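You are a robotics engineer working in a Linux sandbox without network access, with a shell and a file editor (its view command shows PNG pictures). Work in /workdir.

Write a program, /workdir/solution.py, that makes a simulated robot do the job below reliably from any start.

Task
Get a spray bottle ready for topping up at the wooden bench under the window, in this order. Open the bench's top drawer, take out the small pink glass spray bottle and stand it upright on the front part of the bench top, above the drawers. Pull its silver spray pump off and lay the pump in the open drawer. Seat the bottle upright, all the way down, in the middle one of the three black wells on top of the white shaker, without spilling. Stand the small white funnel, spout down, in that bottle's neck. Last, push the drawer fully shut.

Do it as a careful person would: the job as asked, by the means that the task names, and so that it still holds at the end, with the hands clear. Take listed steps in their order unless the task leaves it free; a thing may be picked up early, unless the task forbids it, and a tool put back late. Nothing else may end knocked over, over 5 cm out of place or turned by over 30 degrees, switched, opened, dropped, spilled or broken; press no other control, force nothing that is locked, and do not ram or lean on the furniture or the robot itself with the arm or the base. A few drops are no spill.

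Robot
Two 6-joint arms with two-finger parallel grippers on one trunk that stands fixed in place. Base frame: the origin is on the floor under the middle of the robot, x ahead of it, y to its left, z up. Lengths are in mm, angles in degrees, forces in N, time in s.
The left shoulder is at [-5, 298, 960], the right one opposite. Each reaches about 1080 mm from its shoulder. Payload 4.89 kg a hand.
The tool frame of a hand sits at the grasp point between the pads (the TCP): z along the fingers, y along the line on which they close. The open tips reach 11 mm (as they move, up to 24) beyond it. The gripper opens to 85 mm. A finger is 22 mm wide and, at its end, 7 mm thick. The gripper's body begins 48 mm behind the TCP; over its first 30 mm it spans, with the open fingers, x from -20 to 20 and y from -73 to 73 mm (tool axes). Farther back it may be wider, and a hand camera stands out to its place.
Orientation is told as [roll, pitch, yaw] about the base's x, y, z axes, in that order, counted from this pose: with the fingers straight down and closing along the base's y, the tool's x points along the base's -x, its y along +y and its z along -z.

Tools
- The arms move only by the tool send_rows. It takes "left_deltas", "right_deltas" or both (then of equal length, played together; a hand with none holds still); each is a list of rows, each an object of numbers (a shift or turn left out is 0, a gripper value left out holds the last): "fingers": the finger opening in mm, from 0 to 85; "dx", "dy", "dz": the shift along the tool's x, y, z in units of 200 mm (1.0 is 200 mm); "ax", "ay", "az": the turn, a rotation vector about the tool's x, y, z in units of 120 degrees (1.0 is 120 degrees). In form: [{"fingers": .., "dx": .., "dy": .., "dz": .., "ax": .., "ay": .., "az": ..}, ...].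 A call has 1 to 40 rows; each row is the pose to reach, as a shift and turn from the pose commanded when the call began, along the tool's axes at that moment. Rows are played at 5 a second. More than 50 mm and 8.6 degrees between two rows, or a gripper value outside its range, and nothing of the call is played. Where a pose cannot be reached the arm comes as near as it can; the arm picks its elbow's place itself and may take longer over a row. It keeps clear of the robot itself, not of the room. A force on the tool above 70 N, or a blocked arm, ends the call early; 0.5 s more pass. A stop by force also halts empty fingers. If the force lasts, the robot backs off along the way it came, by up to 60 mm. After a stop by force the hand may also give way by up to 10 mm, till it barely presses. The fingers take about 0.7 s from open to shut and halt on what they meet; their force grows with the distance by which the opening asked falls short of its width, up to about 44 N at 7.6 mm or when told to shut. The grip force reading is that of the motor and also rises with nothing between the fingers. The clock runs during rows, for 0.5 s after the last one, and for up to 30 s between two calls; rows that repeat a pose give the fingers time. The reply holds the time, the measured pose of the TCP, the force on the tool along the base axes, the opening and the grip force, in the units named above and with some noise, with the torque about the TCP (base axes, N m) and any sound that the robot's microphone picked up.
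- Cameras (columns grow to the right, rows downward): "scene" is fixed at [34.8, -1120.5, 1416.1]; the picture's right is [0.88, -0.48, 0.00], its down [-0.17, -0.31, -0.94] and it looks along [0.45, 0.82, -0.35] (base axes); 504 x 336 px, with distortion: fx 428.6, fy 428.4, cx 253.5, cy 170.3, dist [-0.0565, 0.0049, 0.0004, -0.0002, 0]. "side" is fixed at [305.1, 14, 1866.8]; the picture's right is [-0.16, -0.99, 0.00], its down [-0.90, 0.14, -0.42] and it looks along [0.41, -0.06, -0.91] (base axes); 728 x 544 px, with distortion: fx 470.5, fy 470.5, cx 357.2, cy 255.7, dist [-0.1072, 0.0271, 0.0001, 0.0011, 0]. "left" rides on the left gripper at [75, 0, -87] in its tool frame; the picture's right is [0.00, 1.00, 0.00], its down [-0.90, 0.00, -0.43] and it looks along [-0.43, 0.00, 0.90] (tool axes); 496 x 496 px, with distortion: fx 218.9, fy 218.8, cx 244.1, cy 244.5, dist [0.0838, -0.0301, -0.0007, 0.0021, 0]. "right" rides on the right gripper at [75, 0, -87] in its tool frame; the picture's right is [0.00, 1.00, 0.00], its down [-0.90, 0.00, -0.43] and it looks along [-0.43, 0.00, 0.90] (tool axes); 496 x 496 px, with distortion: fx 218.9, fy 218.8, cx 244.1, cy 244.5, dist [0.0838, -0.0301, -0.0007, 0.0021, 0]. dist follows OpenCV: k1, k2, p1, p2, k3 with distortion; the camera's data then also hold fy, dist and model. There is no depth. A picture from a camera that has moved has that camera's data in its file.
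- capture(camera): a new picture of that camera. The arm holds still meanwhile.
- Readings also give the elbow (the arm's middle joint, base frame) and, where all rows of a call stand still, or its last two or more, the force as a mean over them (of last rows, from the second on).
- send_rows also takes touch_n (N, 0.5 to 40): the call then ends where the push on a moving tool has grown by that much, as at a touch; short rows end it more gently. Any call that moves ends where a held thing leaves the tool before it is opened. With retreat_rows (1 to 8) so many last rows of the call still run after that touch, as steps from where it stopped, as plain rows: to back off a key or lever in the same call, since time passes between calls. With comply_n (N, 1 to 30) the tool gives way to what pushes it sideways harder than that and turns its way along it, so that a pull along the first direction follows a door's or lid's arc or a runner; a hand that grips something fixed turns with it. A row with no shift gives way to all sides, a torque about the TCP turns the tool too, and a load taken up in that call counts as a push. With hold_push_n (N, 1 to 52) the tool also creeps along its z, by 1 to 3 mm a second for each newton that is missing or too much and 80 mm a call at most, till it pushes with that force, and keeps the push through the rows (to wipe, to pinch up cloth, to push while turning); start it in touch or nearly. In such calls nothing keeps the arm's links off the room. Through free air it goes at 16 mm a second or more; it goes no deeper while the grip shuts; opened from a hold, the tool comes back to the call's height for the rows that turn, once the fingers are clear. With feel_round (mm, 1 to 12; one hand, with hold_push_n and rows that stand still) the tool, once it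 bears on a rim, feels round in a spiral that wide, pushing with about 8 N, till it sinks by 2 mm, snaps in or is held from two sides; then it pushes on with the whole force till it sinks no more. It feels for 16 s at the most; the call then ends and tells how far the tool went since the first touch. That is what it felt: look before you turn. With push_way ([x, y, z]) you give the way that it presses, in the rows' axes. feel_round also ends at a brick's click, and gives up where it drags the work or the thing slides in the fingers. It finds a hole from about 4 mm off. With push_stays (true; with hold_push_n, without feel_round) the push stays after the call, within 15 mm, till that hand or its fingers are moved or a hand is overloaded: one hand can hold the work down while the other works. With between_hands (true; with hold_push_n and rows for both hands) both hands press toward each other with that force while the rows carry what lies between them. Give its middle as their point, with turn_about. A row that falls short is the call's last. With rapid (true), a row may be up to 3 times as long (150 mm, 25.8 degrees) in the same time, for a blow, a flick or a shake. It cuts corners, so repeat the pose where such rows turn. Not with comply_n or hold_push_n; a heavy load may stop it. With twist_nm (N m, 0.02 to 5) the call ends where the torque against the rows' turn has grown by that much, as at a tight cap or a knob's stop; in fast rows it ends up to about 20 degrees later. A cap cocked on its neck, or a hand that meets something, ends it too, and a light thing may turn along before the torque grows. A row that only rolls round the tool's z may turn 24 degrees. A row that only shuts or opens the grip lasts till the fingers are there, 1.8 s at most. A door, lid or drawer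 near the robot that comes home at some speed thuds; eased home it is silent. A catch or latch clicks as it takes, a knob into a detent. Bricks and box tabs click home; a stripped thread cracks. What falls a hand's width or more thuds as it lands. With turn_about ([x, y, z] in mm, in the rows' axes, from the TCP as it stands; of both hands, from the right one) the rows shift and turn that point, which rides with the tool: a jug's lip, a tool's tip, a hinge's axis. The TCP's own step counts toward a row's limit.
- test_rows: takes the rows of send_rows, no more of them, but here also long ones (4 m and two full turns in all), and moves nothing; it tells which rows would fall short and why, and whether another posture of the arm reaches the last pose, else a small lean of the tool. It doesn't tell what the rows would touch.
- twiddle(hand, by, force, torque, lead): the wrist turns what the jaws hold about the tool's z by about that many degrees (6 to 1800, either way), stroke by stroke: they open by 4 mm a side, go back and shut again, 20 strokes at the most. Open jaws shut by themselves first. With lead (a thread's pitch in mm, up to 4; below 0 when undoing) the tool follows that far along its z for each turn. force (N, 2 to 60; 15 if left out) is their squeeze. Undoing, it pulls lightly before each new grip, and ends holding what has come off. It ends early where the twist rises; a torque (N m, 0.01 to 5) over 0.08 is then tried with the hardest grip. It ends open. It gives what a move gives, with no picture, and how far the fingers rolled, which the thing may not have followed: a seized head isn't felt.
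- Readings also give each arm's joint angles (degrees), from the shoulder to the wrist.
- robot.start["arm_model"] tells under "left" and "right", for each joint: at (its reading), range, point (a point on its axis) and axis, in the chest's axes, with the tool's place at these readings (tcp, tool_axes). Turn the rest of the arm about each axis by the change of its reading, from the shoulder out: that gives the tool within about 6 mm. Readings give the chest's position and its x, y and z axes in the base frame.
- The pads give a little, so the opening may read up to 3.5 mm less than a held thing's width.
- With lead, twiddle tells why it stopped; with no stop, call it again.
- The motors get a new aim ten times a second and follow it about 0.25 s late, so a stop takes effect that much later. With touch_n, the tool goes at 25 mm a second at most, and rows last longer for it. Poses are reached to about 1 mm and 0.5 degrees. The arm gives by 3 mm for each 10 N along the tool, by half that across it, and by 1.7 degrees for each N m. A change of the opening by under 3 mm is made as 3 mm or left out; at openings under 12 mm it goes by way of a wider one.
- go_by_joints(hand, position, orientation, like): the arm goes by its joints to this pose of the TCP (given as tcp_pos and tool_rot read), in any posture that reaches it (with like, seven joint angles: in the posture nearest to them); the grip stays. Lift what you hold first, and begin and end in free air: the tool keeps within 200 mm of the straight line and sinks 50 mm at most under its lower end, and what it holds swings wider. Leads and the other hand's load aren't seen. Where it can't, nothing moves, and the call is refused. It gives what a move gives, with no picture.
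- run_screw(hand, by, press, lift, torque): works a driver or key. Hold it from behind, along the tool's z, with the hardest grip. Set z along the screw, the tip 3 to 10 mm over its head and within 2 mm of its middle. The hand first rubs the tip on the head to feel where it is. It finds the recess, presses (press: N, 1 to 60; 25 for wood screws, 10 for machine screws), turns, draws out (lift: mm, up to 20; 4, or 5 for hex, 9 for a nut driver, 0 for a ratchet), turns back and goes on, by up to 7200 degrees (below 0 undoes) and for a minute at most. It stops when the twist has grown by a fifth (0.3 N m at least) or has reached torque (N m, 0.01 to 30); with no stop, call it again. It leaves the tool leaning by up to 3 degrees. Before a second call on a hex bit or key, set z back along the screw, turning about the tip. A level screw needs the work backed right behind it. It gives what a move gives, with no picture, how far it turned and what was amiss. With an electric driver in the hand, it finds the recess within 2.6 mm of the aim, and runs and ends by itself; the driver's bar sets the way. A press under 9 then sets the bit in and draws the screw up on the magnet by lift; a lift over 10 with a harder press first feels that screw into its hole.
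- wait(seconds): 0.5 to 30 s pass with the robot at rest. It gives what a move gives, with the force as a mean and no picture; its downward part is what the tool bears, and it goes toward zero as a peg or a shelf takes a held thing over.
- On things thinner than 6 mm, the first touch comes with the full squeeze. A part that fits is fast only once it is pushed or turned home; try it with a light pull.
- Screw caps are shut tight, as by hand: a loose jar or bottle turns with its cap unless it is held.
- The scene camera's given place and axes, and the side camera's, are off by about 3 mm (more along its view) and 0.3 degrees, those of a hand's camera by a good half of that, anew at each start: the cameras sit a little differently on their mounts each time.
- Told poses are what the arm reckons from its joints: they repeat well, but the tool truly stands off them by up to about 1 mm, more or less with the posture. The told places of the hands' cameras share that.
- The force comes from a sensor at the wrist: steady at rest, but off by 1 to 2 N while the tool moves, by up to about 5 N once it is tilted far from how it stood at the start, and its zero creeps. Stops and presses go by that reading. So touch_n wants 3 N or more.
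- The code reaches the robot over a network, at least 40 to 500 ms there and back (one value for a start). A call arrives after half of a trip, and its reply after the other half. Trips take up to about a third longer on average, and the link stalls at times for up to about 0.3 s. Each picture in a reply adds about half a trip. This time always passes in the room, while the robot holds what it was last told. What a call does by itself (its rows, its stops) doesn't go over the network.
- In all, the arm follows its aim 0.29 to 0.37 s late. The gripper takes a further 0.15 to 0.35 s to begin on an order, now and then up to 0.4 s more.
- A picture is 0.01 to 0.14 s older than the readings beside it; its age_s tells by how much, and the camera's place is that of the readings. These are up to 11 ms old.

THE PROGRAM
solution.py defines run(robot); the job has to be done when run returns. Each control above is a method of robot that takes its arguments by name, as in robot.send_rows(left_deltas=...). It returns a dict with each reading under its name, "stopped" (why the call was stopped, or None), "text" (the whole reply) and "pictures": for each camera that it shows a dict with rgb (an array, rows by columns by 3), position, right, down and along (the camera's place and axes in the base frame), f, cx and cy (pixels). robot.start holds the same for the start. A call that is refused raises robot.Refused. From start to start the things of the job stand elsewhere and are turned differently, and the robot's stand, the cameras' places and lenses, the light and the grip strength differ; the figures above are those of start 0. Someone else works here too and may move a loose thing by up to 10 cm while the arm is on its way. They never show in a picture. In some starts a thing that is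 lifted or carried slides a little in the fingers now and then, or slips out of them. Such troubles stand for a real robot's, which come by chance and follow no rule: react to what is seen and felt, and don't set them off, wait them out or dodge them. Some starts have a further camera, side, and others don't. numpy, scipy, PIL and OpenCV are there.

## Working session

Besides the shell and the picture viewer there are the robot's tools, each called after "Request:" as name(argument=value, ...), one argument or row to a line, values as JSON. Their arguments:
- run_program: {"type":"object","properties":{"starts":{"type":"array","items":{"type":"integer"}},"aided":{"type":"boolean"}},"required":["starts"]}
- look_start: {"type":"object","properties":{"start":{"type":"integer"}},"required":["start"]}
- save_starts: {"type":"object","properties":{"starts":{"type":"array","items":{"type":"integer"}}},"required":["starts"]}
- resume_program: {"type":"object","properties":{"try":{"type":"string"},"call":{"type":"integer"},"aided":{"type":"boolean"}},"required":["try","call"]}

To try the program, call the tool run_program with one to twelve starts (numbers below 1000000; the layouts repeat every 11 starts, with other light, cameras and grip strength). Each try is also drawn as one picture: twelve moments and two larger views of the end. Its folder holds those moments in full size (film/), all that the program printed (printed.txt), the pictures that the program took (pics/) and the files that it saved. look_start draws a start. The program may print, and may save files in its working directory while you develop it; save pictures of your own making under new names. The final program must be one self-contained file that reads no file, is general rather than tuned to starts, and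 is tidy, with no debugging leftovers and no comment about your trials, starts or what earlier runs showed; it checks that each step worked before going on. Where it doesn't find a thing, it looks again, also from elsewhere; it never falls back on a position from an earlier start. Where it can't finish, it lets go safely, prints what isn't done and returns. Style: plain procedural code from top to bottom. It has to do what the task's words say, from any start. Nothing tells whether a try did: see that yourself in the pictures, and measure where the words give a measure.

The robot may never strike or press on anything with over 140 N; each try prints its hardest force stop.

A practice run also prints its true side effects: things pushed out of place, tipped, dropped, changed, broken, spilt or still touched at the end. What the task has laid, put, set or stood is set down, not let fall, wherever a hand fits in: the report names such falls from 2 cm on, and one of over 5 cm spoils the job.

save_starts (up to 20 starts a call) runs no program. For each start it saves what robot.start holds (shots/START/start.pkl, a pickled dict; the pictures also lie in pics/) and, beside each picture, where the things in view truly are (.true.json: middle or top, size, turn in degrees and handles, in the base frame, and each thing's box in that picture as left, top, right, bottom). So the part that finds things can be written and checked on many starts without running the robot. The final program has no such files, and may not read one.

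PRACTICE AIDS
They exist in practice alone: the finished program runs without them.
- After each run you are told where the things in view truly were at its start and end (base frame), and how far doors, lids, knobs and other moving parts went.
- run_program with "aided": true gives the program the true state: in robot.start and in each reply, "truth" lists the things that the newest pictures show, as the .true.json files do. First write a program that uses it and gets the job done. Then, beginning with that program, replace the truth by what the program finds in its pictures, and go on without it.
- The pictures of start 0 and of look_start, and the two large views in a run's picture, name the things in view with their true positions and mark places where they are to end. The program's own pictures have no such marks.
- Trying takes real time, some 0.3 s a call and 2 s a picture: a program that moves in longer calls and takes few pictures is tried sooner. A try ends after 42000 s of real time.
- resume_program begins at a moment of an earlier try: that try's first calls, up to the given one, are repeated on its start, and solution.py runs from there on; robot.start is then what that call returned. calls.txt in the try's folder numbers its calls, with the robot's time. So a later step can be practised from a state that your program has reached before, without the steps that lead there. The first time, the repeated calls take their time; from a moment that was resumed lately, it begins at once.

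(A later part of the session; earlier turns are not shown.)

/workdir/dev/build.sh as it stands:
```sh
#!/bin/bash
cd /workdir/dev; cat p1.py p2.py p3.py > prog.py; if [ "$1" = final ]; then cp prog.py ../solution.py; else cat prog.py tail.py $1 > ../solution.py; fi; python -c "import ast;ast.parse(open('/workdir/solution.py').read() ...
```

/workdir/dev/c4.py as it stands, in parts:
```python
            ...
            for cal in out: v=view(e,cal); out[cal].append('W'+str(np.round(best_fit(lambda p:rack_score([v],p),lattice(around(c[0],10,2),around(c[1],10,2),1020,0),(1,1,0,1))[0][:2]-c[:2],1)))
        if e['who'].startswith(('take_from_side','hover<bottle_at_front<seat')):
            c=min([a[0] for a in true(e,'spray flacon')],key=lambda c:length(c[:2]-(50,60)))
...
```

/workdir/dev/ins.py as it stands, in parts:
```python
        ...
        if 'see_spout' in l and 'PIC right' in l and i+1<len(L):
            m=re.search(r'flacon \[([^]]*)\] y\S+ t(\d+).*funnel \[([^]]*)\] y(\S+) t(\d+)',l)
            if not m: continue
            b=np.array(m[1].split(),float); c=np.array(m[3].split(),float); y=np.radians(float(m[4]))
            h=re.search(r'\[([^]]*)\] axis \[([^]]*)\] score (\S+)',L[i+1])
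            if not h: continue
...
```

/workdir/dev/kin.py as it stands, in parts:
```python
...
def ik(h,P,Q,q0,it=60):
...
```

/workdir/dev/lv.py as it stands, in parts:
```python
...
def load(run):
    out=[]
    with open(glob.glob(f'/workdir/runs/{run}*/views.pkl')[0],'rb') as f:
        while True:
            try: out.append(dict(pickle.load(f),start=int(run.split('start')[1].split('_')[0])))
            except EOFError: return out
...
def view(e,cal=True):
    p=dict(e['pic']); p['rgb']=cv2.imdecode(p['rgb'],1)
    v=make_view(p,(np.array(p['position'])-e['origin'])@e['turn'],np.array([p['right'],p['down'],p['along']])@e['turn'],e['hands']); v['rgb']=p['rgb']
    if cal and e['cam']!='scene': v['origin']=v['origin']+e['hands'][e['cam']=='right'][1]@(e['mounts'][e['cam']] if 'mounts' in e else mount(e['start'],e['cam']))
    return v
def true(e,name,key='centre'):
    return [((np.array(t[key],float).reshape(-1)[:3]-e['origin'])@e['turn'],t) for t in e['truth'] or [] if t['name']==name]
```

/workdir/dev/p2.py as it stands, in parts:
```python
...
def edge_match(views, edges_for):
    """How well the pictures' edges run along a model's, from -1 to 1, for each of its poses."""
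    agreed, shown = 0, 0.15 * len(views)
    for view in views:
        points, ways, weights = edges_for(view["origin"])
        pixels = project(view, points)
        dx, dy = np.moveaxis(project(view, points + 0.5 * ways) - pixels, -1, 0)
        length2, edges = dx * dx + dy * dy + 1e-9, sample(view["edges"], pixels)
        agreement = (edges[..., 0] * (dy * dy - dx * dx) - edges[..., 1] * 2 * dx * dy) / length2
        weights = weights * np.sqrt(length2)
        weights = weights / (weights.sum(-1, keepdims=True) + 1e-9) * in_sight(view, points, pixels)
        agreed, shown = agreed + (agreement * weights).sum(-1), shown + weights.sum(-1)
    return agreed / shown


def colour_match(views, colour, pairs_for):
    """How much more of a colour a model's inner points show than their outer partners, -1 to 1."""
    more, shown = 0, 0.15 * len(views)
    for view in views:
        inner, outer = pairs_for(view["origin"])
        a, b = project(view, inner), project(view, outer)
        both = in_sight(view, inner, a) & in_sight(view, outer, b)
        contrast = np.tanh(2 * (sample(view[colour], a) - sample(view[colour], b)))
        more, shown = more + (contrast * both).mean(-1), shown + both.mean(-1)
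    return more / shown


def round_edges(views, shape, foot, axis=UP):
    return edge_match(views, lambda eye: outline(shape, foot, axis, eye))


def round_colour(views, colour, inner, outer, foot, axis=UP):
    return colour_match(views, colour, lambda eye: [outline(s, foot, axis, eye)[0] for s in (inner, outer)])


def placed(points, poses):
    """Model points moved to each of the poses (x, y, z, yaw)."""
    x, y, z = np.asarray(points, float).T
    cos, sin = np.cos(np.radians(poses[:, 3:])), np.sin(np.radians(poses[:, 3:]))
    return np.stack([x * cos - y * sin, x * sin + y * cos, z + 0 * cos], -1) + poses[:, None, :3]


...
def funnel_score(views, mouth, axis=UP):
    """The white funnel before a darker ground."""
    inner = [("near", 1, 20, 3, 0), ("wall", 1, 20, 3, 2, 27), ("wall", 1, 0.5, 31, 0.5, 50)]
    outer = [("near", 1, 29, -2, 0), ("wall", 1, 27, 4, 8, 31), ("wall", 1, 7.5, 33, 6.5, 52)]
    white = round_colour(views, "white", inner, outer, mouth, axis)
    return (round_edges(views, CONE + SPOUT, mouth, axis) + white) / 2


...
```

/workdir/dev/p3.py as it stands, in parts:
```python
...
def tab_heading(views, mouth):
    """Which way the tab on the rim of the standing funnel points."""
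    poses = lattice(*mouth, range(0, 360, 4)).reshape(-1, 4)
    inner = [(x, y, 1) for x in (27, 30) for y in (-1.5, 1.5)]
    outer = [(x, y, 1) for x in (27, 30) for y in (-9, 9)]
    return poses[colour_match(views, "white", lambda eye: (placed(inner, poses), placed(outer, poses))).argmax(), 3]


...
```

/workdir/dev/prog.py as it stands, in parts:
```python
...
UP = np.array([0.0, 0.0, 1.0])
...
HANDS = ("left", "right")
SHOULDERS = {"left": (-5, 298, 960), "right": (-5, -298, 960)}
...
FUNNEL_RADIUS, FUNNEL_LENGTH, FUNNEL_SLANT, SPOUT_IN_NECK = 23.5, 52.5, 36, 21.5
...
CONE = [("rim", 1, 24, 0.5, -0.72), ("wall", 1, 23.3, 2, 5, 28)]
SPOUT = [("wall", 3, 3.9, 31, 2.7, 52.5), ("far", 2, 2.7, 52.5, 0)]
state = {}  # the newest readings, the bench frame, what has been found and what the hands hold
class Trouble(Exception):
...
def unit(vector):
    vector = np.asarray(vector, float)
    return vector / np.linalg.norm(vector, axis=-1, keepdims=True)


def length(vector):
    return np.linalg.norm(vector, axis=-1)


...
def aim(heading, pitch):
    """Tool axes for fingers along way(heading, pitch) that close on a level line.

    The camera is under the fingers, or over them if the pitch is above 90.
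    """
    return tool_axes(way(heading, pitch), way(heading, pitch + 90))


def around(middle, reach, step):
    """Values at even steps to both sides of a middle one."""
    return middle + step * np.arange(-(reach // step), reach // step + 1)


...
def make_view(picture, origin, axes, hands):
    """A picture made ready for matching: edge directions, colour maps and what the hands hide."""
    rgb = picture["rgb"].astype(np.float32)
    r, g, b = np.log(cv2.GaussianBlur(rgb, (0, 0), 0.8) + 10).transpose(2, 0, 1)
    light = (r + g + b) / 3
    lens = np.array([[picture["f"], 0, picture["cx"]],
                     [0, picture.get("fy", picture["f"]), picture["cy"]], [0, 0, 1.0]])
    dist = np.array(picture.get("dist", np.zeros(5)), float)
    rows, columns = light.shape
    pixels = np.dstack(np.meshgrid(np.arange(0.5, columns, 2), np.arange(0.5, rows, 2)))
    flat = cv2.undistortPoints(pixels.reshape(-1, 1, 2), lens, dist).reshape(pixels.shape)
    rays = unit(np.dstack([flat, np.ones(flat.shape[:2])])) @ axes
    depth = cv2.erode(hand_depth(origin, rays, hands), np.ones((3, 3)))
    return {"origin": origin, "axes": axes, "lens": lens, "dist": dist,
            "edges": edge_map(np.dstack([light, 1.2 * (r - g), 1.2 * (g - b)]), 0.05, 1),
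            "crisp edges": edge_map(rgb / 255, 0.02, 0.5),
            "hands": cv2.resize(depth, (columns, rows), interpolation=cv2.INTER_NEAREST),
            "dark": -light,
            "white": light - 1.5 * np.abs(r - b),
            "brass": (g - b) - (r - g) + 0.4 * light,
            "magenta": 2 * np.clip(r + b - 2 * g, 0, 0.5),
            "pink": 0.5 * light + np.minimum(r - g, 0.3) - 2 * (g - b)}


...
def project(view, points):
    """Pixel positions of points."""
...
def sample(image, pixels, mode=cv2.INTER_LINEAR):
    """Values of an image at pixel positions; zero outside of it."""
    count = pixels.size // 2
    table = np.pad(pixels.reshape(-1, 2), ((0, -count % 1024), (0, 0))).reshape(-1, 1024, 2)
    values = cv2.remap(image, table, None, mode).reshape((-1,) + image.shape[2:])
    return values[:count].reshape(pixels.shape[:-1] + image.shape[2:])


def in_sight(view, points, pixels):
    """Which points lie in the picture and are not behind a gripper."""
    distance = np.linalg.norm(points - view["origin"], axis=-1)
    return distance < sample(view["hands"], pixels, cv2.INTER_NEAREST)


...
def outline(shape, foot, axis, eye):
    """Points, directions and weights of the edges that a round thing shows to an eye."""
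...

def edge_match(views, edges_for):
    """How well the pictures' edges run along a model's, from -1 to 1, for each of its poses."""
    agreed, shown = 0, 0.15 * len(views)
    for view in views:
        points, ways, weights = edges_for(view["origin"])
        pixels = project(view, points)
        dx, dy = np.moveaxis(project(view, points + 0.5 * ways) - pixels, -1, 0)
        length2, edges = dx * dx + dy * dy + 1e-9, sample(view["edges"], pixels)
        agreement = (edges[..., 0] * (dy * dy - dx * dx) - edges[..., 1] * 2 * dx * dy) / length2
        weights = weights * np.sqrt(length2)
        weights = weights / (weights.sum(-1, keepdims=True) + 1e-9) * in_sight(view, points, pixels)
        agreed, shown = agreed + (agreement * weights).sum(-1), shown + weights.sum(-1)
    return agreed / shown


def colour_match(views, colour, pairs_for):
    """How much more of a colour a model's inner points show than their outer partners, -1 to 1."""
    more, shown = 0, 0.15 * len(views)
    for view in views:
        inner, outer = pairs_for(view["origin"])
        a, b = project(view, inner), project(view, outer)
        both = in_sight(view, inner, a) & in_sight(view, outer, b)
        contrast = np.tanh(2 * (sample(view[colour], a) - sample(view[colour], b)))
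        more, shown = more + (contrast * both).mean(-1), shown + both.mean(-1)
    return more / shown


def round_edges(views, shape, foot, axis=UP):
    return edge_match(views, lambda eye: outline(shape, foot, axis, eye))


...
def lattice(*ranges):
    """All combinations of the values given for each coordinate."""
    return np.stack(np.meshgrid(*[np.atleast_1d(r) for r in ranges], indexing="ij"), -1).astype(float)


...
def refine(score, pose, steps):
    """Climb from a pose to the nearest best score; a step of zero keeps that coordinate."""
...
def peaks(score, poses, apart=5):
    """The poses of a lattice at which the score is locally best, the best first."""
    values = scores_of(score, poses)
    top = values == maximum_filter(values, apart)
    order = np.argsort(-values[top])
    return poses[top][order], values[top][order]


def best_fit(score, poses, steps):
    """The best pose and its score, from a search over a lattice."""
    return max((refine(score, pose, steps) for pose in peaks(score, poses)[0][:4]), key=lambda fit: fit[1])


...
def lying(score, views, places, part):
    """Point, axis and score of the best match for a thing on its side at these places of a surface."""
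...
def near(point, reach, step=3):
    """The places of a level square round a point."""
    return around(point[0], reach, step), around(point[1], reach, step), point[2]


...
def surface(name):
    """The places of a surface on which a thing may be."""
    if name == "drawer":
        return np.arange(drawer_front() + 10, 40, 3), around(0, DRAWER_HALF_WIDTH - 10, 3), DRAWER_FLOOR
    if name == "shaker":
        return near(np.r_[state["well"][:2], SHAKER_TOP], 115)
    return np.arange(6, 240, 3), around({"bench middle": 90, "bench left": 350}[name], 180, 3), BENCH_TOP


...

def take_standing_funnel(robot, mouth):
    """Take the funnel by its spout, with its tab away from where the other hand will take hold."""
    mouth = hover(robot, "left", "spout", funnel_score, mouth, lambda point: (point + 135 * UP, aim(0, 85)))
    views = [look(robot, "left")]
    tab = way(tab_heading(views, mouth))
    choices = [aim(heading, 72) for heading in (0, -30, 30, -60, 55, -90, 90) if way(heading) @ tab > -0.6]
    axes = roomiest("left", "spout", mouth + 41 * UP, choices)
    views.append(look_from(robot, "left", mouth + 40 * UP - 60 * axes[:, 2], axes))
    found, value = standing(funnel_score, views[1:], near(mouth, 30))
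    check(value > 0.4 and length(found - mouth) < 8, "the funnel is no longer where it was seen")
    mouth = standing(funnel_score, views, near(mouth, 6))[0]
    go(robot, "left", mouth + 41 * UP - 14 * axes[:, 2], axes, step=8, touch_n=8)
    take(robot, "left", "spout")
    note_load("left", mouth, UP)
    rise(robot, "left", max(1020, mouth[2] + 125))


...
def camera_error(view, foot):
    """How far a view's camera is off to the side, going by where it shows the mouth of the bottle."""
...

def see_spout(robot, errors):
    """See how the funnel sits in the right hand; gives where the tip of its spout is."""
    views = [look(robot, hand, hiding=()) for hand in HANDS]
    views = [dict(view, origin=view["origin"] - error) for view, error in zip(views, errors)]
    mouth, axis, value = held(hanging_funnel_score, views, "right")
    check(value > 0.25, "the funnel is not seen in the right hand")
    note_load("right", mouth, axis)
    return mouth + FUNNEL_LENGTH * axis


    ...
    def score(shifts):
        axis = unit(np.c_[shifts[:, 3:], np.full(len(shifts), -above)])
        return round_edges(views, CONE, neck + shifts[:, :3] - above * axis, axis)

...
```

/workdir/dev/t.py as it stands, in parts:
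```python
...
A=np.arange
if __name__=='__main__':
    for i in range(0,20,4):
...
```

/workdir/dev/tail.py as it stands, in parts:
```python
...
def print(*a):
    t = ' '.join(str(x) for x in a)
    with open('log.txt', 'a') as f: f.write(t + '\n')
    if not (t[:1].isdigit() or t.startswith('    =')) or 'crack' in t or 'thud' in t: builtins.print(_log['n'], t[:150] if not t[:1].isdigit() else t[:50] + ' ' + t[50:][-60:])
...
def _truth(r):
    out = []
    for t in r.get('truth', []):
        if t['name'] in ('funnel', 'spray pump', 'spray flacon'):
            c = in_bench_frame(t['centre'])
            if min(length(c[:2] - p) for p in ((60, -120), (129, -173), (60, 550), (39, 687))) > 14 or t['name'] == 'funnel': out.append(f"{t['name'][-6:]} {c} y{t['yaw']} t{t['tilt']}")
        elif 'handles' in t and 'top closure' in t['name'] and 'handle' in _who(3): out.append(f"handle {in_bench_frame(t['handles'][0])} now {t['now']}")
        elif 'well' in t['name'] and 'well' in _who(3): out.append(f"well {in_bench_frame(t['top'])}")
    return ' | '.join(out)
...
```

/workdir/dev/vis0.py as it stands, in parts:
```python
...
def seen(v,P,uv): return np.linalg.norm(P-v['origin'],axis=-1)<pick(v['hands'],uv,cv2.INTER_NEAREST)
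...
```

```bash
cd /workdir/dev; cat t.py | head -20; cat > e1.py <<'E'
from lv import *
import re,sys
import prog
def hidden_score(views, mouth, axis):
    views = [dict(view, edges=0.2 * view["edges"] + 3.2 * view["crisp edges"]) for view in views]
    def edges_for(eye):
        points, ways, weights = outline(CONE + SPOUT, mouth, axis, eye)
        depth = ((points - mouth[:, None]) * axis[:, None]).sum(-1)
        above = ((mouth - eye) * axis).sum(-1)[:, None]
        crossing = points + (eye - points) * (depth / (depth + np.maximum(above, 1e-3)))[..., None]
        return points, ways, weights * ((depth < 28) | (above<0) | (length(crossing - mouth[:, None]) > FUNNEL_RADIUS + 1))
    return edge_match(views, edges_for)
def held2(score, views, place, axes, point, axis, lam):
    pinch = place + 14 * axes[:, 2]
    def posed(slides):
        swings = Rotation.from_rotvec(slides[:, 3:] @ axes.T[:2], degrees=True)
        return pinch + swings.apply(point - pinch) + slides[:, :3] @ axes.T, swings.apply(axis)
    slides = lattice(*[around(0, *sizes) for sizes in ((12, 1.5), (1.5, 1.5), (12, 1.5), (12, 3), (21, 1.5))])
    slide, value = best_fit(lambda slides: score(views, *posed(slides))-lam*length(slides*(1,1,1,.5,.5)), slides, (1, 1, 1, 2, 2))
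    points, turned = posed(slide[None])
    return points[0], turned[0], value
if __name__=='__main__':
  for run in sys.argv[1:]:
    E={e['n']:e for e in load(run)}; L=open(glob.glob(f'../runs/{run}/log.txt')[0]).read().split('\n')
    errs={}; prev=None; out=[]
    for i,l in enumerate(L):
        if '= best_fit standing<bottle_seated' in l: foot=np.r_[np.array(re.search(r'\[([^]]*)\]',l)[1].split(),float)[:2],984]
        if 'insert_funnel<' in l and 'PIC' in l and 'see_spout' not in l:
            e=E[int(l.split()[0])]; errs[e['cam']]=camera_error(view(e),foot)
        if '= held see_spout' in l:
            n=int(L[i-1].split()[0]); h=re.search(r'\[([^]]*)\] axis \[([^]]*)\] score (\S+)',l)
            P,A,_=E[n]['hands'][1]
            vs=[dict(view(dict(E[k],hands=[]),cal=False)) for k in (n-1,n)]
            vs=[dict(v,origin=v['origin']+E[n]['hands'][k][1]@E[n]['mounts'][HANDS[k]]-errs[HANDS[k]]) for k,v in enumerate(vs)]
            if prev is None: prev={k:((np.array(h[1].split(),float)-P)@A,unit(np.array(h[2].split(','),float))@A) for k in range(3)}
            (c,t),=true(E[n],'funnel'); b=[x for x,_ in true(E[n],'spray flacon') if x[0]>250][0]; y=np.radians(t['yaw'])
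            s=f"{n} true mid {c[:2]-4.5*np.array([np.cos(y),np.sin(y)])-b[:2]} z{c[2]:.0f} t{180-t['tilt']} old {np.degrees(np.arccos(-unit(np.array(h[2].split(','),float))[2])):.0f} s{h[3]}"
            for k,(sc,lam) in enumerate(((hidden_score,0),(hidden_score,.003))):
                m,a,v=held2(sc,vs,P,A,P+A@prev[k][0],A@prev[k][1],lam); prev[k]=((m-P)@A,a@A)
                mid=m+26.25*a; s+=f" | {mid[:2]-foot[:2]} z{mid[2]:.0f} t{np.degrees(np.arccos(-a[2])):.0f} s{v:.2f}"
            print(s,flush=True)
E
./build.sh; (python e1.py 023_start17 > o1.txt &  python e1.py 023_start18 023_start19 023_start24 021_start11 > o2.txt; wait); cat o1.txt o2.txt
```

```text
import g
from g import load_pic,Rc,save,plane_img,grid
from prog import *
import time,glob,json,pickle
np.set_printoptions(precision=2,suppress=True,linewidth=160)
def own(p,w):
    R=Rc(p); Rt=np.array([[0,1,0],[-.9,0,-.43],[-.43,0,.9]]); Rt=unit(Rt); Q=R.T@Rt; return [(p['position']-Q@[75,0,-87],Q,w)]
def V(f,w=85): p=load_pic(f); return make_view(p,p['position'],Rc(p),own(p,w))
def rep(tag,score,L,steps,true):
    t=time.time(); P,s=peaks(score,L); p,v=best_fit(score,L,steps); far=np.linalg.norm((P-p)[:,:2],axis=1)>12
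    print(tag,'err',p-true,'score %.2f'%v,'next',s[far][:2],'%.1fs'%(time.time()-t))
A=np.arange
if __name__=='__main__':
    for i in range(0,20,4):
        vs=[V(f'../shots/{i}/pics/000_{h}.png') for h in ('left','right')]
        H=[t for f in glob.glob(f'../shots/{i}/pics/*.true.json') for t in json.load(open(f))['things'] if 'drawer' in t['name']][0]['handles'][0]
        rep(f'handle {i}',lambda p:handle_score(vs,p),lattice(A(420,850,4),A(-550,250,8),798,around(0,12,6)),[2,2,0,.5],np.r_[H,0])
    r='../runs/007_start0/pics/'; O=np.array([630,-200,0.])
    for ns,z,tr in ((['023_right','026_right'],717,[530,-218]),(['028_right'],717,[530,-218]),(['042_right'],900,[681,-140]),(['045_right'],900,[681,-140]),(['047_right'],900,[681,-140])):
        vs=[V(r+n+'.png',70) for n in ns]; rep(ns,lambda p:closed_bottle_score(vs,p),lattice(A(-100,100,3)+tr[0],A(-100,100,3)+tr[1],z),[1,1,0],tr+[z])
168 true mid [4.49 1.74] z1105 t5 old 4 s0.51 | [5.03 0.96] z1104 t4 s0.51 | [5.01 0.82] z1104 t4 s0.51
171 true mid [-0.51  0.77] z1091 t1 old 1 s0.46 | [-0.18  0.82] z1090 t1 s0.47 | [-0.14  0.75] z1090 t1 s0.46
175 true mid [0.64 0.71] z1085 t18 old 18 s0.36 | [5.34 3.14] z1084 t19 s0.44 | [5.39 2.98] z1084 t18 s0.40
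187 true mid [-9.52 -1.19] z1102 t2 old 1 s0.46 | [-9.08 -0.13] z1103 t1 s0.53 | [-9.06 -0.12] z1103 t1 s0.53
190 true mid [-0.52 -1.23] z1089 t2 old 1 s0.36 | [-0.8   1.18] z1089 t2 s0.42 | [-0.25  0.5 ] z1089 t1 s0.42
194 true mid [ 0.48 -1.24] z1085 t2 old 0 s0.34 | [ 0.87 -0.19] z1085 t0 s0.41 | [ 0.77 -0.11] z1085 t0 s0.41
206 true mid [-1.53 -2.23] z1100 t2 old 2 s0.35 | [-5.14  1.97] z1102 t7 s0.43 | [-1.94 -0.12] z1100 t1 s0.41
209 true mid [2.49 0.75] z1091 t1 old 13 s0.36 | [-1.07  3.96] z1094 t8 s0.42 | [-1.16  3.81] z1094 t8 s0.41
212 true mid [ 4.44 -7.26] z1089 t14 old 14 s0.33 | [ 2.62 -3.85] z1089 t11 s0.36 | [ 3.29 -4.68] z1089 t13 s0.35
215 true mid [ 0.47 -2.24] z1091 t2 old 14 s0.35 | [-2.77  2.19] z1093 t10 s0.43 | [-2.75  2.28] z1093 t10 s0.41
227 true mid [ 4.52 -6.29] z1101 t14 old 15 s0.37 | [ 2.21 -3.35] z1101 t11 s0.39 | [ 2.01 -3.49] z1101 t11 s0.38
230 true mid [-0.37 -1.29] z1091 t2 old 4 s0.33 | [-2.64  2.76] z1092 t9 s0.42 | [-2.51  2.43] z1093 t9 s0.42
233 true mid [ 0.63 -1.29] z1090 t2 old 13 s0.36 | [-3.07  3.78] z1094 t9 s0.41 | [-3.11  3.78] z1094 t9 s0.40
236 true mid [ 3.52 -6.28] z1088 t15 old 17 s0.33 | [ 2.91 -4.61] z1088 t17 s0.35 | [ 1.12 -3.32] z1089 t10 s0.35
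248 true mid [ 0.48 -1.24] z1103 t2 old 3 s0.43 | [ 0.29 -1.6 ] z1102 t3 s0.50 | [ 0.33 -1.59] z1102 t3 s0.50
251 true mid [ 0.48 -0.24] z1090 t1 old 14 s0.34 | [-4.73  6.35] z1091 t14 s0.42 | [-3.18  2.65] z1092 t7 s0.40
254 true mid [ 4.38 -6.23] z1090 t15 old 16 s0.32 | [ 3.59 -6.04] z1090 t14 s0.35 | [ 3.6  -5.92] z1090 t14 s0.34
257 true mid [ 1.41 -0.22] z1091 t3 old 4 s0.36 | [2.28 3.55] z1089 t9 s0.42 | [ 0.79 -0.4 ] z1090 t4 s0.43
261 true mid [ 0.4  -2.21] z1077 t3 old 4 s0.30 | [ 0.09 -0.93] z1077 t6 s0.37 | [-0.2  -2.19] z1077 t4 s0.36
264 true mid [-0.6  -2.21] z1063 t3 old 17 s0.28 | [0.35 1.44] z1061 t9 s0.36 | [0.4  1.48] z1061 t9 s0.35
153 true mid [2.06 1.18] z1103 t2 old 4 s0.71 | [1.97 0.52] z1103 t4 s0.71 | [2.05 0.56] z1103 t4 s0.71
156 true mid [0.06 0.18] z1090 t2 old 3 s0.65 | [0.63 0.55] z1090 t3 s0.64 | [0.58 0.49] z1090 t3 s0.63
160 true mid [1.06 1.18] z1076 t2 old 4 s0.53 | [1.57 0.68] z1076 t4 s0.53 | [1.57 0.69] z1076 t4 s0.53
163 true mid [0.06 1.18] z1063 t2 old 3 s0.42 | [1.43 2.75] z1064 t3 s0.42 | [1.42 2.62] z1064 t3 s0.42
153 true mid [5.07 3.11] z1103 t3 old 3 s0.54 | [4.05 1.56] z1104 t5 s0.55 | [4.35 2.13] z1103 t3 s0.54
156 true mid [1.06 1.14] z1090 t1 old 2 s0.56 | [ 0.17 -0.59] z1092 t2 s0.53 | [0.62 0.78] z1091 t2 s0.56
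160 true mid [0.06 1.15] z1076 t1 old 3 s0.45 | [-0.36  0.37] z1077 t3 s0.45 | [-0.25  0.28] z1077 t3 s0.45
163 true mid [1.06 1.14] z1063 t2 old 2 s0.37 | [0.5  1.32] z1063 t2 s0.37 | [0.61 1.77] z1063 t2 s0.36
154 true mid [2.95 0.96] z1105 t5 old 5 s0.58 | [ 3.28 -0.69] z1104 t4 s0.59 | [ 3.25 -0.78] z1104 t5 s0.58
157 true mid [-0.04  1.96] z1090 t1 old 2 s0.56 | [0.15 0.93] z1090 t2 s0.57 | [0.14 0.92] z1090 t2 s0.56
161 true mid [0.95 0.96] z1077 t1 old 2 s0.43 | [0.84 0.04] z1077 t2 s0.43 | [ 0.87 -0.05] z1077 t2 s0.43
164 true mid [0.95 0.96] z1063 t1 old 5 s0.32 | [ 2.36 -1.27] z1064 t5 s0.32 | [ 2.35 -1.27] z1064 t5 s0.31
152 true mid [4.05 1.65] z1104 t6 old 6 s0.57 | [3.07 1.6 ] z1104 t6 s0.57 | [3.14 1.63] z1104 t6 s0.57
155 true mid [ 0.1  -0.27] z1089 t2 old 3 s0.53 | [-0.12  0.08] z1090 t3 s0.53 | [-0.13  0.27] z1090 t3 s0.52
159 true mid [0.1  0.73] z1076 t2 old 3 s0.46 | [0.01 2.22] z1077 t3 s0.46 | [-0.14  1.84] z1077 t3 s0.46
162 true mid [ 1.04 -0.33] z1062 t5 old 4 s0.34 | [ 4.69 13.06] z1056 t18 s0.35 | [3.78 8.42] z1059 t15 s0.34
```

```bash
cd /workdir/dev; cat > t8.py <<'E'
from t3 import *
import prog as P
rs=np.random.RandomState(0)
for h,q0 in (('left',qL),('right',qR)):
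    D=[]
    for i in range(260):
        p=np.array([rs.uniform(650,950),rs.uniform(-350,100),rs.uniform(920,1120)]); H=rs.uniform(-180,180); pi=rs.uniform(50,90)
        A_=P.aim(H,pi)
        q=None
        for s in (q0,[20 if h=='left' else -20,30,50,90,90,0]):
            q=ik(h,p,A_,s,40)
            if q is not None: break
        w=p-242*A_[:,2]
        D.append((np.linalg.norm(w-P.SHOULDERS[h]),np.linalg.norm(w-(60,420*np.sign(P.SHOULDERS[h][1]),960)),H,pi,q is not None and q[2]>8))
    D=np.array(D)
    for c in (0,1):
        print(h,c,[(lo,round(D[(D[:,c]>=lo)&(D[:,c]<lo+20),4].mean(),2)) for lo in range(740,980,20) if ((D[:,c]>=lo)&(D[:,c]<lo+20)).any()])
E
time python t8.py | sed 's/np.float64//g'
```

```text
left 0 [(740, (1.0)), (760, (1.0)), (780, (1.0)), (800, (1.0)), (820, (1.0)), (840, (1.0)), (860, (1.0)), (880, (0.7)), (900, (0.48)), (920, (0.14)), (940, (0.06)), (960, (0.0))]
left 1 [(740, (1.0)), (760, (1.0)), (780, (1.0)), (800, (1.0)), (820, (1.0)), (840, (1.0)), (860, (1.0)), (880, (1.0)), (900, (0.6)), (920, (0.16)), (940, (0.0)), (960, (0.0))]
right 0 [(740, (1.0)), (760, (1.0)), (780, (1.0)), (800, (1.0)), (820, (1.0)), (840, (1.0)), (860, (1.0)), (880, (1.0)), (900, (0.94)), (920, (0.42)), (940, (0.25)), (960, (0.14))]
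right 1 [(740, (1.0)), (760, (1.0)), (780, (1.0)), (800, (1.0)), (820, (1.0)), (840, (1.0)), (860, (1.0)), (880, (1.0)), (900, (0.63)), (920, (0.15)), (940, (0.0)), (960, (0.0))]
real	0m7.152s
user	0m7.281s
sys	0m0.048s
```

```bash
cd /workdir/dev; cp p1.py p1_b.py; cp p2.py p2_b.py; cp p3.py p3_b.py; python - <<'E'
s=open('p2.py').read()
s=s.replace('''def edge_match(views, edges_for):
    """How well the pictures' edges run along a model's, from -1 to 1, for each of its poses."""
    agreed, shown = 0, 0.15 * len(views)
''','''def per_share_shown(total, shown, views):
    """A sum over the part of a model that is in sight, scaled so that a mere glimpse counts for little."""
    return total / (np.maximum(shown, 0.55 * len(views)) + 0.15 * len(views))


def edge_match(views, edges_for):
    """How well the pictures' edges run along a model's, from -1 to 1, for each of its poses."""
    agreed, shown = 0, 0
''').replace("    return agreed / shown\n","    return per_share_shown(agreed, shown, views)\n").replace("more, shown = 0, 0.15 * len(views)","more, shown = 0, 0").replace("    return more / shown\n","    return per_share_shown(more, shown, views)\n")
open('p2.py','w').write(s)
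E
./build.sh; cat > e2.py <<'E'
from lv import *
import prog,sys,re
new=prog.per_share_shown
old=lambda t,s,v:t/(s+.15*len(v))
def both(f):
    o=[]
    for m in (old,new): prog.per_share_shown=m; o.append(f())
    return o
def rep(tag,score,vs,places,tr):
    def f():
        L=lattice(*places); sc=lambda p:score(vs,p); P,s=peaks(sc,L); far=length((P-tr)[:,:2])>14
        p,v=refine(sc,tr,(1,1,0)); w=refine(sc,P[far][0],(1,1,0))[1]
        return f"{length(p-tr):.1f} {v:.2f}/{w:.2f}"
    return tag+' '+' > '.join(both(f))
for run in sys.argv[1:]:
    E=load(run); out=[]; seen=set()
    for i,e in enumerate(E):
        w=e['who']; F=true(e,'funnel'); 
        if F and F[0][1]['tilt']==0 and e['cam']=='left':
            c,t=F[0]; y=np.radians(t['yaw']); tr=np.r_[c[:2]-4.5*np.array([np.cos(y),np.sin(y)]),900]
            if w.startswith('survey<find<place_f') and E[i-2]['who']==w and 's' not in seen: seen.add('s'); out.append(rep('survey',funnel_score,[view(x) for x in E[i-2:i+1]],surface('bench left'),tr))
            if w.startswith('hover<take_st') and 'h' not in seen: seen.add('h'); out.append(rep('hover',funnel_score,[view(e)],near(tr,110),tr))
            if w.startswith('take_standing') and E[i-1]['who']==w and 'c' not in seen: seen.add('c'); out.append(rep('close',funnel_score,[view(e)],near(tr,110),tr))
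        B=[c for c,t in true(e,'spray flacon') if t['tilt']==0 and min(length(c[:2]-p) for p in ((60,-120),(60,550)))>14]
        if B and e['cam']=='right':
            tr=B[0]-(0,0,37); tr[2]=min((717,900,984),key=lambda z:abs(z-tr[2]))
            if w.startswith('hover<bottle_at_front<stand') and 'b' not in seen: seen.add('b'); out.append(rep('bhover',closed_bottle_score,[view(e)],near(tr,110),tr))
            if w.startswith('hover<bottle_at_front<seat') and 'o' not in seen: seen.add('o'); out.append(rep('ohover',open_bottle_score,[view(e)],near(tr,110),tr))
            if w.startswith('take_from_side<seat') and 't' not in seen: seen.add('t'); out.append(rep('side',open_bottle_score,[view(e)],near(tr,30),tr))
    print(run[4:],' | '.join(out),flush=True)
E
(python e2.py 023_start15 023_start16 023_start17 023_start18 023_start19 > o1.txt & python e2.py 023_start24 021_start11 021_start12 021_start13 021_start14 > o2.txt; wait); cat o1.txt o2.txt
```

```text
start15 bhover 1.5 0.43/0.25 > 1.5 0.43/0.25 | ohover 0.8 0.42/0.16 > 0.8 0.42/0.16 | side 1.7 0.31/0.22 > 1.7 0.31/0.22 | survey 2.3 0.59/0.25 > 2.3 0.59/0.25 | hover 2.5 0.54/0.44 > 2.5 0.54/0.28 | close 2.4 0.81/0.43 > 2.4 0.81/0.43
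start16 bhover 0.4 0.43/0.15 > 0.4 0.43/0.15 | ohover 0.5 0.46/0.16 > 0.5 0.46/0.16 | side 2.7 0.33/0.18 > 2.7 0.33/0.18 | survey 4.0 0.52/0.28 > 4.0 0.52/0.28 | hover 3.9 0.51/0.56 > 3.9 0.51/0.47
start17 bhover 0.2 0.43/0.20 > 0.2 0.43/0.20 | ohover 0.1 0.43/0.14 > 0.1 0.43/0.14 | side 6.4 0.37/0.23 > 6.4 0.37/0.23 | survey 1.5 0.46/0.29 > 1.5 0.46/0.29 | hover 1.9 0.53/0.33 > 1.9 0.53/0.33 | close 1.4 0.68/0.25 > 0.9 0.60/0.25
start18 bhover 0.6 0.43/0.19 > 0.6 0.43/0.19 | ohover 0.8 0.46/0.17 > 0.8 0.46/0.17 | side 0.9 0.35/0.18 > 0.9 0.35/0.18 | survey 1.4 0.57/0.27 > 1.4 0.57/0.27 | hover 1.2 0.56/0.32 > 1.2 0.56/0.32 | close 0.6 0.80/0.31 > 0.6 0.80/0.31
start19 bhover 0.6 0.46/0.22 > 0.6 0.46/0.18 | ohover 0.8 0.44/0.16 > 0.8 0.44/0.16 | side 5.5 0.35/0.20 > 5.5 0.35/0.20 | survey 4.3 0.46/0.27 > 4.3 0.46/0.27 | hover 4.1 0.49/0.30 > 4.1 0.49/0.28 | close 1.0 0.78/0.36 > 1.0 0.78/0.25
start24 bhover 0.5 0.42/0.17 > 0.5 0.42/0.17 | ohover 0.5 0.43/0.18 > 0.5 0.43/0.18 | side 10.8 0.34/0.23 > 10.8 0.34/0.23 | survey 1.6 0.47/0.27 > 1.6 0.47/0.27 | hover 2.4 0.50/0.28 > 2.4 0.50/0.27 | close 2.0 0.77/0.34 > 2.0 0.77/0.29
start11 bhover 0.4 0.48/0.17 > 0.4 0.48/0.17 | ohover 0.4 0.45/0.18 > 0.4 0.45/0.14 | side 1.0 0.35/0.09 > 1.0 0.35/0.09 | survey 1.8 0.62/0.28 > 1.8 0.62/0.28 | hover 1.2 0.54/0.51 > 1.2 0.54/0.35 | close 1.4 0.61/0.36 > 1.4 0.61/0.35
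start12 bhover 1.0 0.45/0.16 > 1.0 0.45/0.16 | ohover 1.2 0.44/0.18 > 1.2 0.44/0.18 | side 1.4 0.34/0.17 > 1.4 0.34/0.17 | survey 3.3 0.50/0.26 > 3.3 0.50/0.26 | hover 1.3 0.47/0.25 > 1.3 0.47/0.21 | close 1.3 0.75/0.37 > 1.3 0.75/0.26
start13 bhover 0.6 0.44/0.20 > 0.6 0.44/0.17 | ohover 0.5 0.44/0.19 > 0.5 0.44/0.19 | side 1.6 0.35/0.24 > 1.6 0.35/0.24 | survey 4.3 0.48/0.27 > 4.3 0.48/0.27 | hover 1.5 0.52/0.31 > 1.5 0.52/0.31 | close 0.9 0.78/0.37 > 0.9 0.78/0.37
start14 bhover 0.4 0.45/0.15 > 0.4 0.45/0.15 | ohover 0.5 0.41/0.12 > 0.5 0.41/0.12 | side 1.3 0.31/0.23 > 1.3 0.31/0.23 | survey 2.7 0.52/0.26 > 2.7 0.52/0.26 | hover 1.4 0.52/0.26 > 1.4 0.52/0.26 | close 0.6 0.81/0.41 > 0.6 0.81/0.41
```

```bash
cd /workdir/dev; cat > e3.py <<'E'
from lv import *
import prog,sys,re
def wcolour(views, colour, inner, outer, foot, axis=UP):
    more, shown = 0, 0
    for view in views:
        (A,_,w),(B,_,w2)=[outline(s,foot,axis,view['origin']) for s in (inner,outer)]
        a, b = project(view, A), project(view, B)
        w=w*(w2>0); w=w/(w.sum(-1,keepdims=True)+1e-9)
        both = in_sight(view, A, a) * in_sight(view, B, b)*w
        contrast = np.tanh(2 * (sample(view[colour], a) - sample(view[colour], b)))
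        more, shown = more + (contrast * both).sum(-1), shown + both.sum(-1)
    return per_share_shown(more,shown,views)
def f1(views, mouth, axis=UP):
    inner = [("near", 1, 20, 3, -.72), ("wall", 1, 20, 3, 2, 27), ("wall", 1, 0.5, 31, 0.5, 50)]
    outer = [("near", 1, 29, -2, -.72), ("wall", 1, 27, 4, 8, 31), ("wall", 1, 7.5, 33, 6.5, 52)]
    return (round_edges(views, CONE + SPOUT, mouth, axis) + wcolour(views, "white", inner, outer, mouth, axis)) / 2
def f2(views, mouth, axis=UP):
    inner = [("rim", 1, 21, 2, -.72), ("wall", 1, 20, 3, 2, 27), ("wall", .5, 0.5, 36, 0.5, 50)]
    outer = [("rim", 1, 27.5, -1, -.72), ("wall", 1, 27, 4, 8, 31), ("wall", 1, 7.5, 38, 6.5, 52)]
    SP=[("wall", 1, 3.9, 31, 2.7, 52.5), ("ring", 2, 2.7, 52.5, 0)]
    return (round_edges(views, CONE + SP, mouth, axis) + wcolour(views, "white", inner, outer, mouth, axis)) / 2
def f3(views, mouth, axis=UP):
    inner = [("rim", 1, 21, 2, -.72), ("wall", 1, 20, 3, 2, 27), ("wall", .5, 0.5, 36, 0.5, 50)]
    outer = [("rim", 1, 27.5, -1, -.72), ("wall", 1, 27, 4, 8, 31), ("wall", 1, 7.5, 38, 6.5, 52)]
    return (round_edges(views, CONE + SPOUT, mouth, axis) + wcolour(views, "white", inner, outer, mouth, axis)) / 2
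FS=(funnel_score,f1,f2,f3)
def rep(tag,vs,places,tr):
    o=[]
    for score in FS:
        L=lattice(*places); sc=lambda p:score(vs,p); P,s=peaks(sc,L); far=length((P-tr)[:,:2])>14
        p,v=refine(sc,tr,(1,1,0)); w=refine(sc,P[far][0],(1,1,0))[1]
        o.append(f"{length(p-tr):.1f} {v*100:.0f}/{w*100:.0f}")
    return tag+' '+', '.join(o)
if __name__=='__main__':
  for run in sys.argv[1:]:
    E=load(run); out=[]; seen=set()
    for i,e in enumerate(E):
        w=e['who']; F=true(e,'funnel'); 
        if F and F[0][1]['tilt']==0 and e['cam']=='left':
            c,t=F[0]; y=np.radians(t['yaw']); tr=np.r_[c[:2]-4.5*np.array([np.cos(y),np.sin(y)]),900]
            if w.startswith('survey<find<place_f') and E[i-2]['who']==w and 's' not in seen: seen.add('s'); out.append(rep('S',[view(x) for x in E[i-2:i+1]],surface('bench left'),tr))
            if w.startswith('hover<take_st') and 'h' not in seen: seen.add('h'); out.append(rep('H',[view(e)],near(tr,110),tr))
            if w.startswith('take_standing') and E[i-1]['who']==w and 'c' not in seen: seen.add('c'); out.append(rep('C',[view(e)],near(tr,110),tr))
    print(run[9:],' | '.join(out),flush=True)
E
(python e3.py 023_start15 023_start16 023_start17 023_start18 023_start19 > o1.txt & python e3.py 023_start24 021_start11 021_start12 021_start13 021_start14 > o2.txt; wait); cat o1.txt o2.txt
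```

```text
15 S 2.3 59/25, 1.8 66/30, 1.6 69/34, 1.6 70/31 | H 2.5 54/28, 1.8 60/26, 1.6 68/29, 1.7 66/26 | C 2.4 81/43, 2.1 81/29, 1.7 78/28, 2.2 81/31
16 S 4.0 52/28, 1.6 61/31, 1.5 65/34, 1.2 65/32 | H 3.9 51/47, 2.4 60/50, 1.8 67/51, 2.3 65/49
17 S 1.5 46/29, 1.1 58/32, 0.5 64/36, 0.5 65/33 | H 1.9 53/33, 0.9 61/26, 0.8 68/30, 0.8 66/26 | C 0.9 60/25, 0.9 70/24, 1.0 74/26, 0.9 72/25
18 S 1.4 57/27, 1.3 65/31, 1.4 67/35, 1.3 69/32 | H 1.2 56/32, 1.3 59/31, 0.8 64/33, 0.9 62/32 | C 0.6 80/31, 0.6 80/28, 0.4 76/27, 0.2 79/32
19 S 4.3 46/27, 2.8 51/32, 1.9 57/35, 1.9 56/32 | H 4.1 49/28, 0.8 60/25, 1.0 66/29, 0.8 65/27 | C 1.0 78/25, 0.9 79/30, 1.0 75/36, 0.9 78/33
24 S 1.6 47/27, 0.7 54/31, 1.2 60/35, 1.2 60/32 | H 2.4 50/27, 1.4 58/24, 1.5 65/28, 1.5 65/26 | C 2.0 77/29, 1.7 78/27, 1.4 74/33, 1.9 78/30
11 S 1.8 62/28, 0.4 65/31, 0.1 66/35, 0.6 67/32 | H 1.2 54/35, 0.5 60/40, 0.3 67/47, 0.3 65/44 | C 1.4 61/35, 1.2 63/41, 1.0 60/37, 1.3 64/40
12 S 3.3 50/26, 1.5 53/29, 1.0 60/33, 1.1 60/30 | H 1.3 47/21, 0.0 58/27, 0.4 67/30, 0.1 67/28 | C 1.3 75/26, 1.3 78/36, 0.9 74/39, 1.3 78/36
13 S 4.3 48/27, 2.3 54/30, 1.6 60/33, 1.5 60/30 | H 1.5 52/31, 0.6 60/30, 0.5 67/32, 0.5 66/31 | C 0.9 78/37, 0.7 79/33, 0.4 75/33, 0.6 78/31
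14 S 2.7 52/26, 1.0 58/31, 1.1 64/35, 1.0 64/33 | H 1.4 52/26, 0.9 59/28, 0.5 65/32, 0.6 64/28 | C 0.6 81/41, 0.4 82/36, 0.3 78/34, 0.5 82/35
```

```bash
cd /workdir/dev; cat > e4.py <<'E'
from lv import *
import prog,sys,re
from e3 import wcolour
old=prog.round_colour
def both(f):
    o=[]
    for m in (old,wcolour): prog.round_colour=m; o.append(f())
    return o
def rep(tag,score,vs,places,tr,st=(1,1,0)):
    def f():
        L=lattice(*places); sc=lambda p:score(vs,p); P,s=peaks(sc,L); far=length((P-tr)[:,:2])>14
        p,v=refine(sc,tr,st); w=refine(sc,P[far][0],st)[1]
        return f"{length(p-tr):.1f} {v*100:.0f}/{w*100:.0f}"
    return tag+' '+'>'.join(both(f))
for run in sys.argv[1:]:
    E=load(run); out=[]; seen=set()
    for i,e in enumerate(E):
        w=e['who']
        B=[c for c,t in true(e,'spray flacon') if t['tilt']==0 and min(length(c[:2]-p) for p in ((60,-120),(60,550)))>14]
        if B and e['cam']=='right':
            tr=B[0]-(0,0,37); tr[2]=min((717,900,984),key=lambda z:abs(z-tr[2]))
            if w.startswith('survey<find<bottle') and E[i-2]['who']==w and 's' not in seen: seen.add('s'); out.append(rep('S',closed_bottle_score,[view(x) for x in E[i-2:i+1]],near(tr,150),tr))
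            if w.startswith('hover<bottle_at_front<stand') and 'b' not in seen: seen.add('b'); out.append(rep('B',closed_bottle_score,[view(e)],near(tr,110),tr))
            if w.startswith('hover<bottle_at_front<seat') and 'o' not in seen: seen.add('o'); out.append(rep('O',open_bottle_score,[view(e)],near(tr,110),tr))
            if w.startswith('take_from_side<seat') and 't' not in seen: seen.add('t'); out.append(rep('T',open_bottle_score,[view(e)],near(tr,30),tr))
            if w.startswith('well_views<bottle_s') and E[i-1]['who']==w and 'w' not in seen: seen.add('w'); out.append(rep('W',open_bottle_score,[view(x) for x in E[i-1:i+1]],near(tr,40),tr,(1,1,1)))
        if w.startswith('survey<find<move_pump') and E[i-2]['who']==w and 'p' not in seen:
            seen.add('p'); c=[c for c,t in true(e,'spray pump') if c[2]<800][0]; vs=[view(x) for x in E[i-2:i+1]]
            out.append('P '+'>'.join(both(lambda:'%.0f'%(100*lying(pump_score,vs,near(np.r_[c[:2],717],45),'pump')[2]))))
    print(run[9:],' | '.join(out),flush=True)
E
(python e4.py 023_start15 023_start16 023_start17 023_start18 023_start19 > o1.txt & python e4.py 023_start24 021_start11 021_start12 021_start13 021_start14 > o2.txt; wait); cat o1.txt o2.txt
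```

```text
Traceback (most recent call last):
  File "/workdir/dev/e4.py", line 28, in <module>
    seen.add('p'); c=[c for c,t in true(e,'spray pump') if c[2]<800][0]; vs=[view(x) for x in E[i-2:i+1]]
                     ~~~~~~~~~~~~~~~~~~~~~~~~~~~~~~~~~~~~~~~~~~~~~~~^^^
IndexError: list index out of range
Traceback (most recent call last):
  File "/workdir/dev/e4.py", line 28, in <module>
    seen.add('p'); c=[c for c,t in true(e,'spray pump') if c[2]<800][0]; vs=[view(x) for x in E[i-2:i+1]]
                     ~~~~~~~~~~~~~~~~~~~~~~~~~~~~~~~~~~~~~~~~~~~~~~~^^^
IndexError: list index out of range
```

```bash
cd /workdir/dev; sed -i "s/c=\[c for c,t in true(e,'spray pump') if c\[2\]<800\]\[0\]/c=[c for x in E for c,t in true(x,'spray pump') if c[2]<750 and 'survey' in x['who']][0]/" e4.py; (python e4.py 023_start15 023_start16 023_start17 023_start18 023_start19 > o1.txt & python e4.py 023_start24 021_start11 021_start12 021_start13 021_start14 > o2.txt; wait); cat o1.txt o2.txt
```

```text
15 S 1.2 46/14>1.1 46/14 | B 1.5 43/25>0.7 44/25 | P 68>68 | O 0.8 42/16>0.7 42/19 | T 1.7 31/22>1.4 36/21 | W 1.4 36/11>1.5 37/14
16 S 1.1 47/13>0.9 48/13 | B 0.4 43/15>0.6 43/16 | P 63>63 | O 0.5 46/16>0.6 46/18 | T 2.7 33/18>2.7 38/22 | W 0.6 39/14>0.6 40/16
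17 S 1.4 46/13>0.9 47/13 | B 0.2 43/20>0.2 42/20 | P 48>48 | O 0.1 43/14>0.1 42/18 | T 6.4 37/23>5.1 41/29 | W 3.2 39/12>3.5 40/14
18 S 0.4 47/11>0.7 49/10 | B 0.6 43/19>0.4 44/20 | P 60>60 | O 0.8 46/17>0.6 46/18 | T 0.9 35/18>2.0 40/19 | W 0.5 42/13>0.4 42/10
19 S 0.6 48/14>0.6 53/14 | B 0.6 46/18>0.4 46/18 | P 51>51 | O 0.8 44/16>0.3 45/19 | T 5.5 35/20>3.4 39/30 | W 3.0 38/12>3.0 39/14
24 S 1.3 49/12>1.1 51/11 | B 0.5 42/17>0.8 42/17 | P 65>65 | O 0.5 43/18>0.9 42/18 | T 10.8 34/23>9.2 38/25 | W 0.9 39/14>0.8 40/16
11 S 0.7 47/12>0.9 51/12 | B 0.4 48/17>0.5 48/21 | P 60>60 | O 0.4 45/14>0.8 45/14 | T 1.0 35/9>3.5 40/8 | W 0.4 39/10>0.4 40/12
12 S 1.4 47/13>1.6 50/13 | B 1.0 45/16>1.1 45/15 | P 64>64 | O 1.2 44/18>1.3 43/19 | T 1.4 34/17>3.8 39/24 | W 1.3 41/11>1.6 41/15
13 S 0.5 48/13>0.5 50/13 | B 0.6 44/17>0.8 44/19 | P 64>64 | O 0.5 44/19>0.6 44/18 | T 1.6 35/24>1.1 40/17 | W 0.6 41/11>0.6 43/12
14 S 0.5 47/11>0.5 51/11 | B 0.4 45/15>0.2 45/15 | P 59>59 | O 0.5 41/12>0.1 40/17 | T 1.3 31/23>0.8 36/18 | W 0.5 35/12>0.5 36/14
```

```bash
cd /workdir/dev; python - <<'E'
s=open('p2.py').read()
a=s.index('def colour_match'); b=s.index('def placed')
s=s[:a]+'''def colour_match(views, colour, pairs_for):
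    """How much more of a colour a model's inner points show than their outer partners, -1 to 1."""
    more, shown = 0, 0
    for view in views:
        inner, outer, weights = pairs_for(view["origin"])
        a, b = project(view, inner), project(view, outer)
        weights = shares(weights * np.ones(a.shape[:-1])) * in_sight(view, inner, a) * in_sight(view, outer, b)
        contrast = np.tanh(2 * (sample(view[colour], a) - sample(view[colour], b)))
        more, shown = more + (contrast * weights).sum(-1), shown + weights.sum(-1)
    return per_share_shown(more, shown, views)


def round_edges(views, shape, foot, axis=UP):
    return edge_match(views, lambda eye: outline(shape, foot, axis, eye))


def round_colour(views, colour, inner, outer, foot, axis=UP):
    def pairs_for(eye):
        (a, _, weights), (b, _, shown) = outline(inner, foot, axis, eye), outline(outer, foot, axis, eye)
        return a, b, weights * (shown > 0)

    return colour_match(views, colour, pairs_for)


'''+s[b:]
s=s.replace('''        weights = weights * np.sqrt(length2)
        weights = weights / (weights.sum(-1, keepdims=True) + 1e-9) * in_sight(view, points, pixels)
''','''        weights = shares(weights * np.sqrt(length2)) * in_sight(view, points, pixels)
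''').replace('''def per_share_shown(''','''def shares(weights):
    return weights / (weights.sum(-1, keepdims=True) + 1e-9)


def per_share_shown(''')
s=s.replace("(placed(inner, poses), placed(outer, poses))","(placed(inner, poses), placed(outer, poses), 1)")
s=s.replace('''    inner = [("near", 1, 20, 3, 0), ("wall", 1, 20, 3, 2, 27), ("wall", 1, 0.5, 31, 0.5, 50)]
    outer = [("near", 1, 29, -2, 0), ("wall", 1, 27, 4, 8, 31), ("wall", 1, 7.5, 33, 6.5, 52)]
''','''    inner = [("rim", 1, 21, 2, -0.72), ("wall", 1, 20, 3, 2, 27), ("wall", 0.5, 0.5, 36, 0.5, 50)]
    outer = [("rim", 1, 27.5, -1, -0.72), ("wall", 1, 27, 4, 8, 31), ("wall", 1, 7.5, 38, 6.5, 52)]
''')
open('p2.py','w').write(s)
s=open('p3.py').read()
s=s.replace("(placed(inner, poses), placed(outer, poses))","(placed(inner, poses), placed(outer, poses), 1)")
open('p3.py','w').write(s)
E
./build.sh; cat > e5.py <<'E'
from lv import *
import sys
for run in sys.argv[1:]:
    E=load(run); out=[]; seen=set()
    state['handle']=pickle.load(open(f'../runs/{run}/state_open_drawer.pkl','rb'))['handle']
    for i,e in enumerate(E):
        w=e['who']
        if not(E[i-2]['who']==w and w.startswith('survey') and w not in seen): continue
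        seen.add(w); vs=[view(x) for x in E[i-2:i+1]]
        if w.startswith('survey<move_pump'): out.append('empty drawer pump %.2f funnel %.2f'%(lying(pump_score,vs,surface('drawer'),'pump')[2],lying(funnel_score,vs,surface('drawer'),'spout')[2]))
        if w.startswith('survey<find<move_pump'):
            c,t=[(c,t) for x in E for c,t in true(x,'spray pump') if c[2]<760 and 'survey<find<move' in x['who']][0]
            p,a,v=lying(pump_score,vs,surface('drawer'),'pump'); out.append(f"pump {v:.2f} at {p+50*a} true {c} t{t['tilt']} n{e['n']}")
        if w.startswith('survey<find<place_f'):
            out.append('bench left pump %.2f funnel %.2f'%(lying(pump_score,vs,surface('bench left'),'pump')[2],lying(funnel_score,vs,surface('bench left'),'spout')[2]))
    print(run[9:],' | '.join(out),flush=True)
E
(python e5.py 023_start15 023_start17 023_start18 > o1.txt & python e5.py 023_start19 023_start16 021_start14 > o2.txt; wait); cat o1.txt o2.txt
```

```text
15 empty drawer pump 0.24 funnel 0.35 | pump 0.68 at [-224.65 -110.62  736.61] true [-223.6  -107.37  735.  ] t108 n84 | bench left pump 0.34 funnel 0.41
17 empty drawer pump 0.27 funnel 0.43 | pump 0.48 at [-75.88 -55.12 736.61] true [-76.04 -52.71 735.  ] t108 n82 | bench left pump 0.32 funnel 0.40
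18 empty drawer pump 0.24 funnel 0.35 | pump 0.60 at [-199.92   38.73  736.61] true [-198.7    41.44  735.  ] t108 n81 | bench left pump 0.34 funnel 0.43
19 empty drawer pump 0.22 funnel 0.33 | pump 0.51 at [-85.21 -54.18 736.61] true [-84.65 -52.04 735.  ] t108 n81 | bench left pump 0.33 funnel 0.39
16 empty drawer pump 0.26 funnel 0.40 | pump 0.63 at [-214.71  -77.44  736.61] true [-213.45  -75.17  735.  ] t108 n82 | bench left pump 0.32 funnel 0.42
14 empty drawer pump 0.20 funnel 0.34 | pump 0.59 at [-178.4    41.07  736.61] true [-177.4    44.21  735.  ] t108 n81 | bench left pump 0.32 funnel 0.41
```

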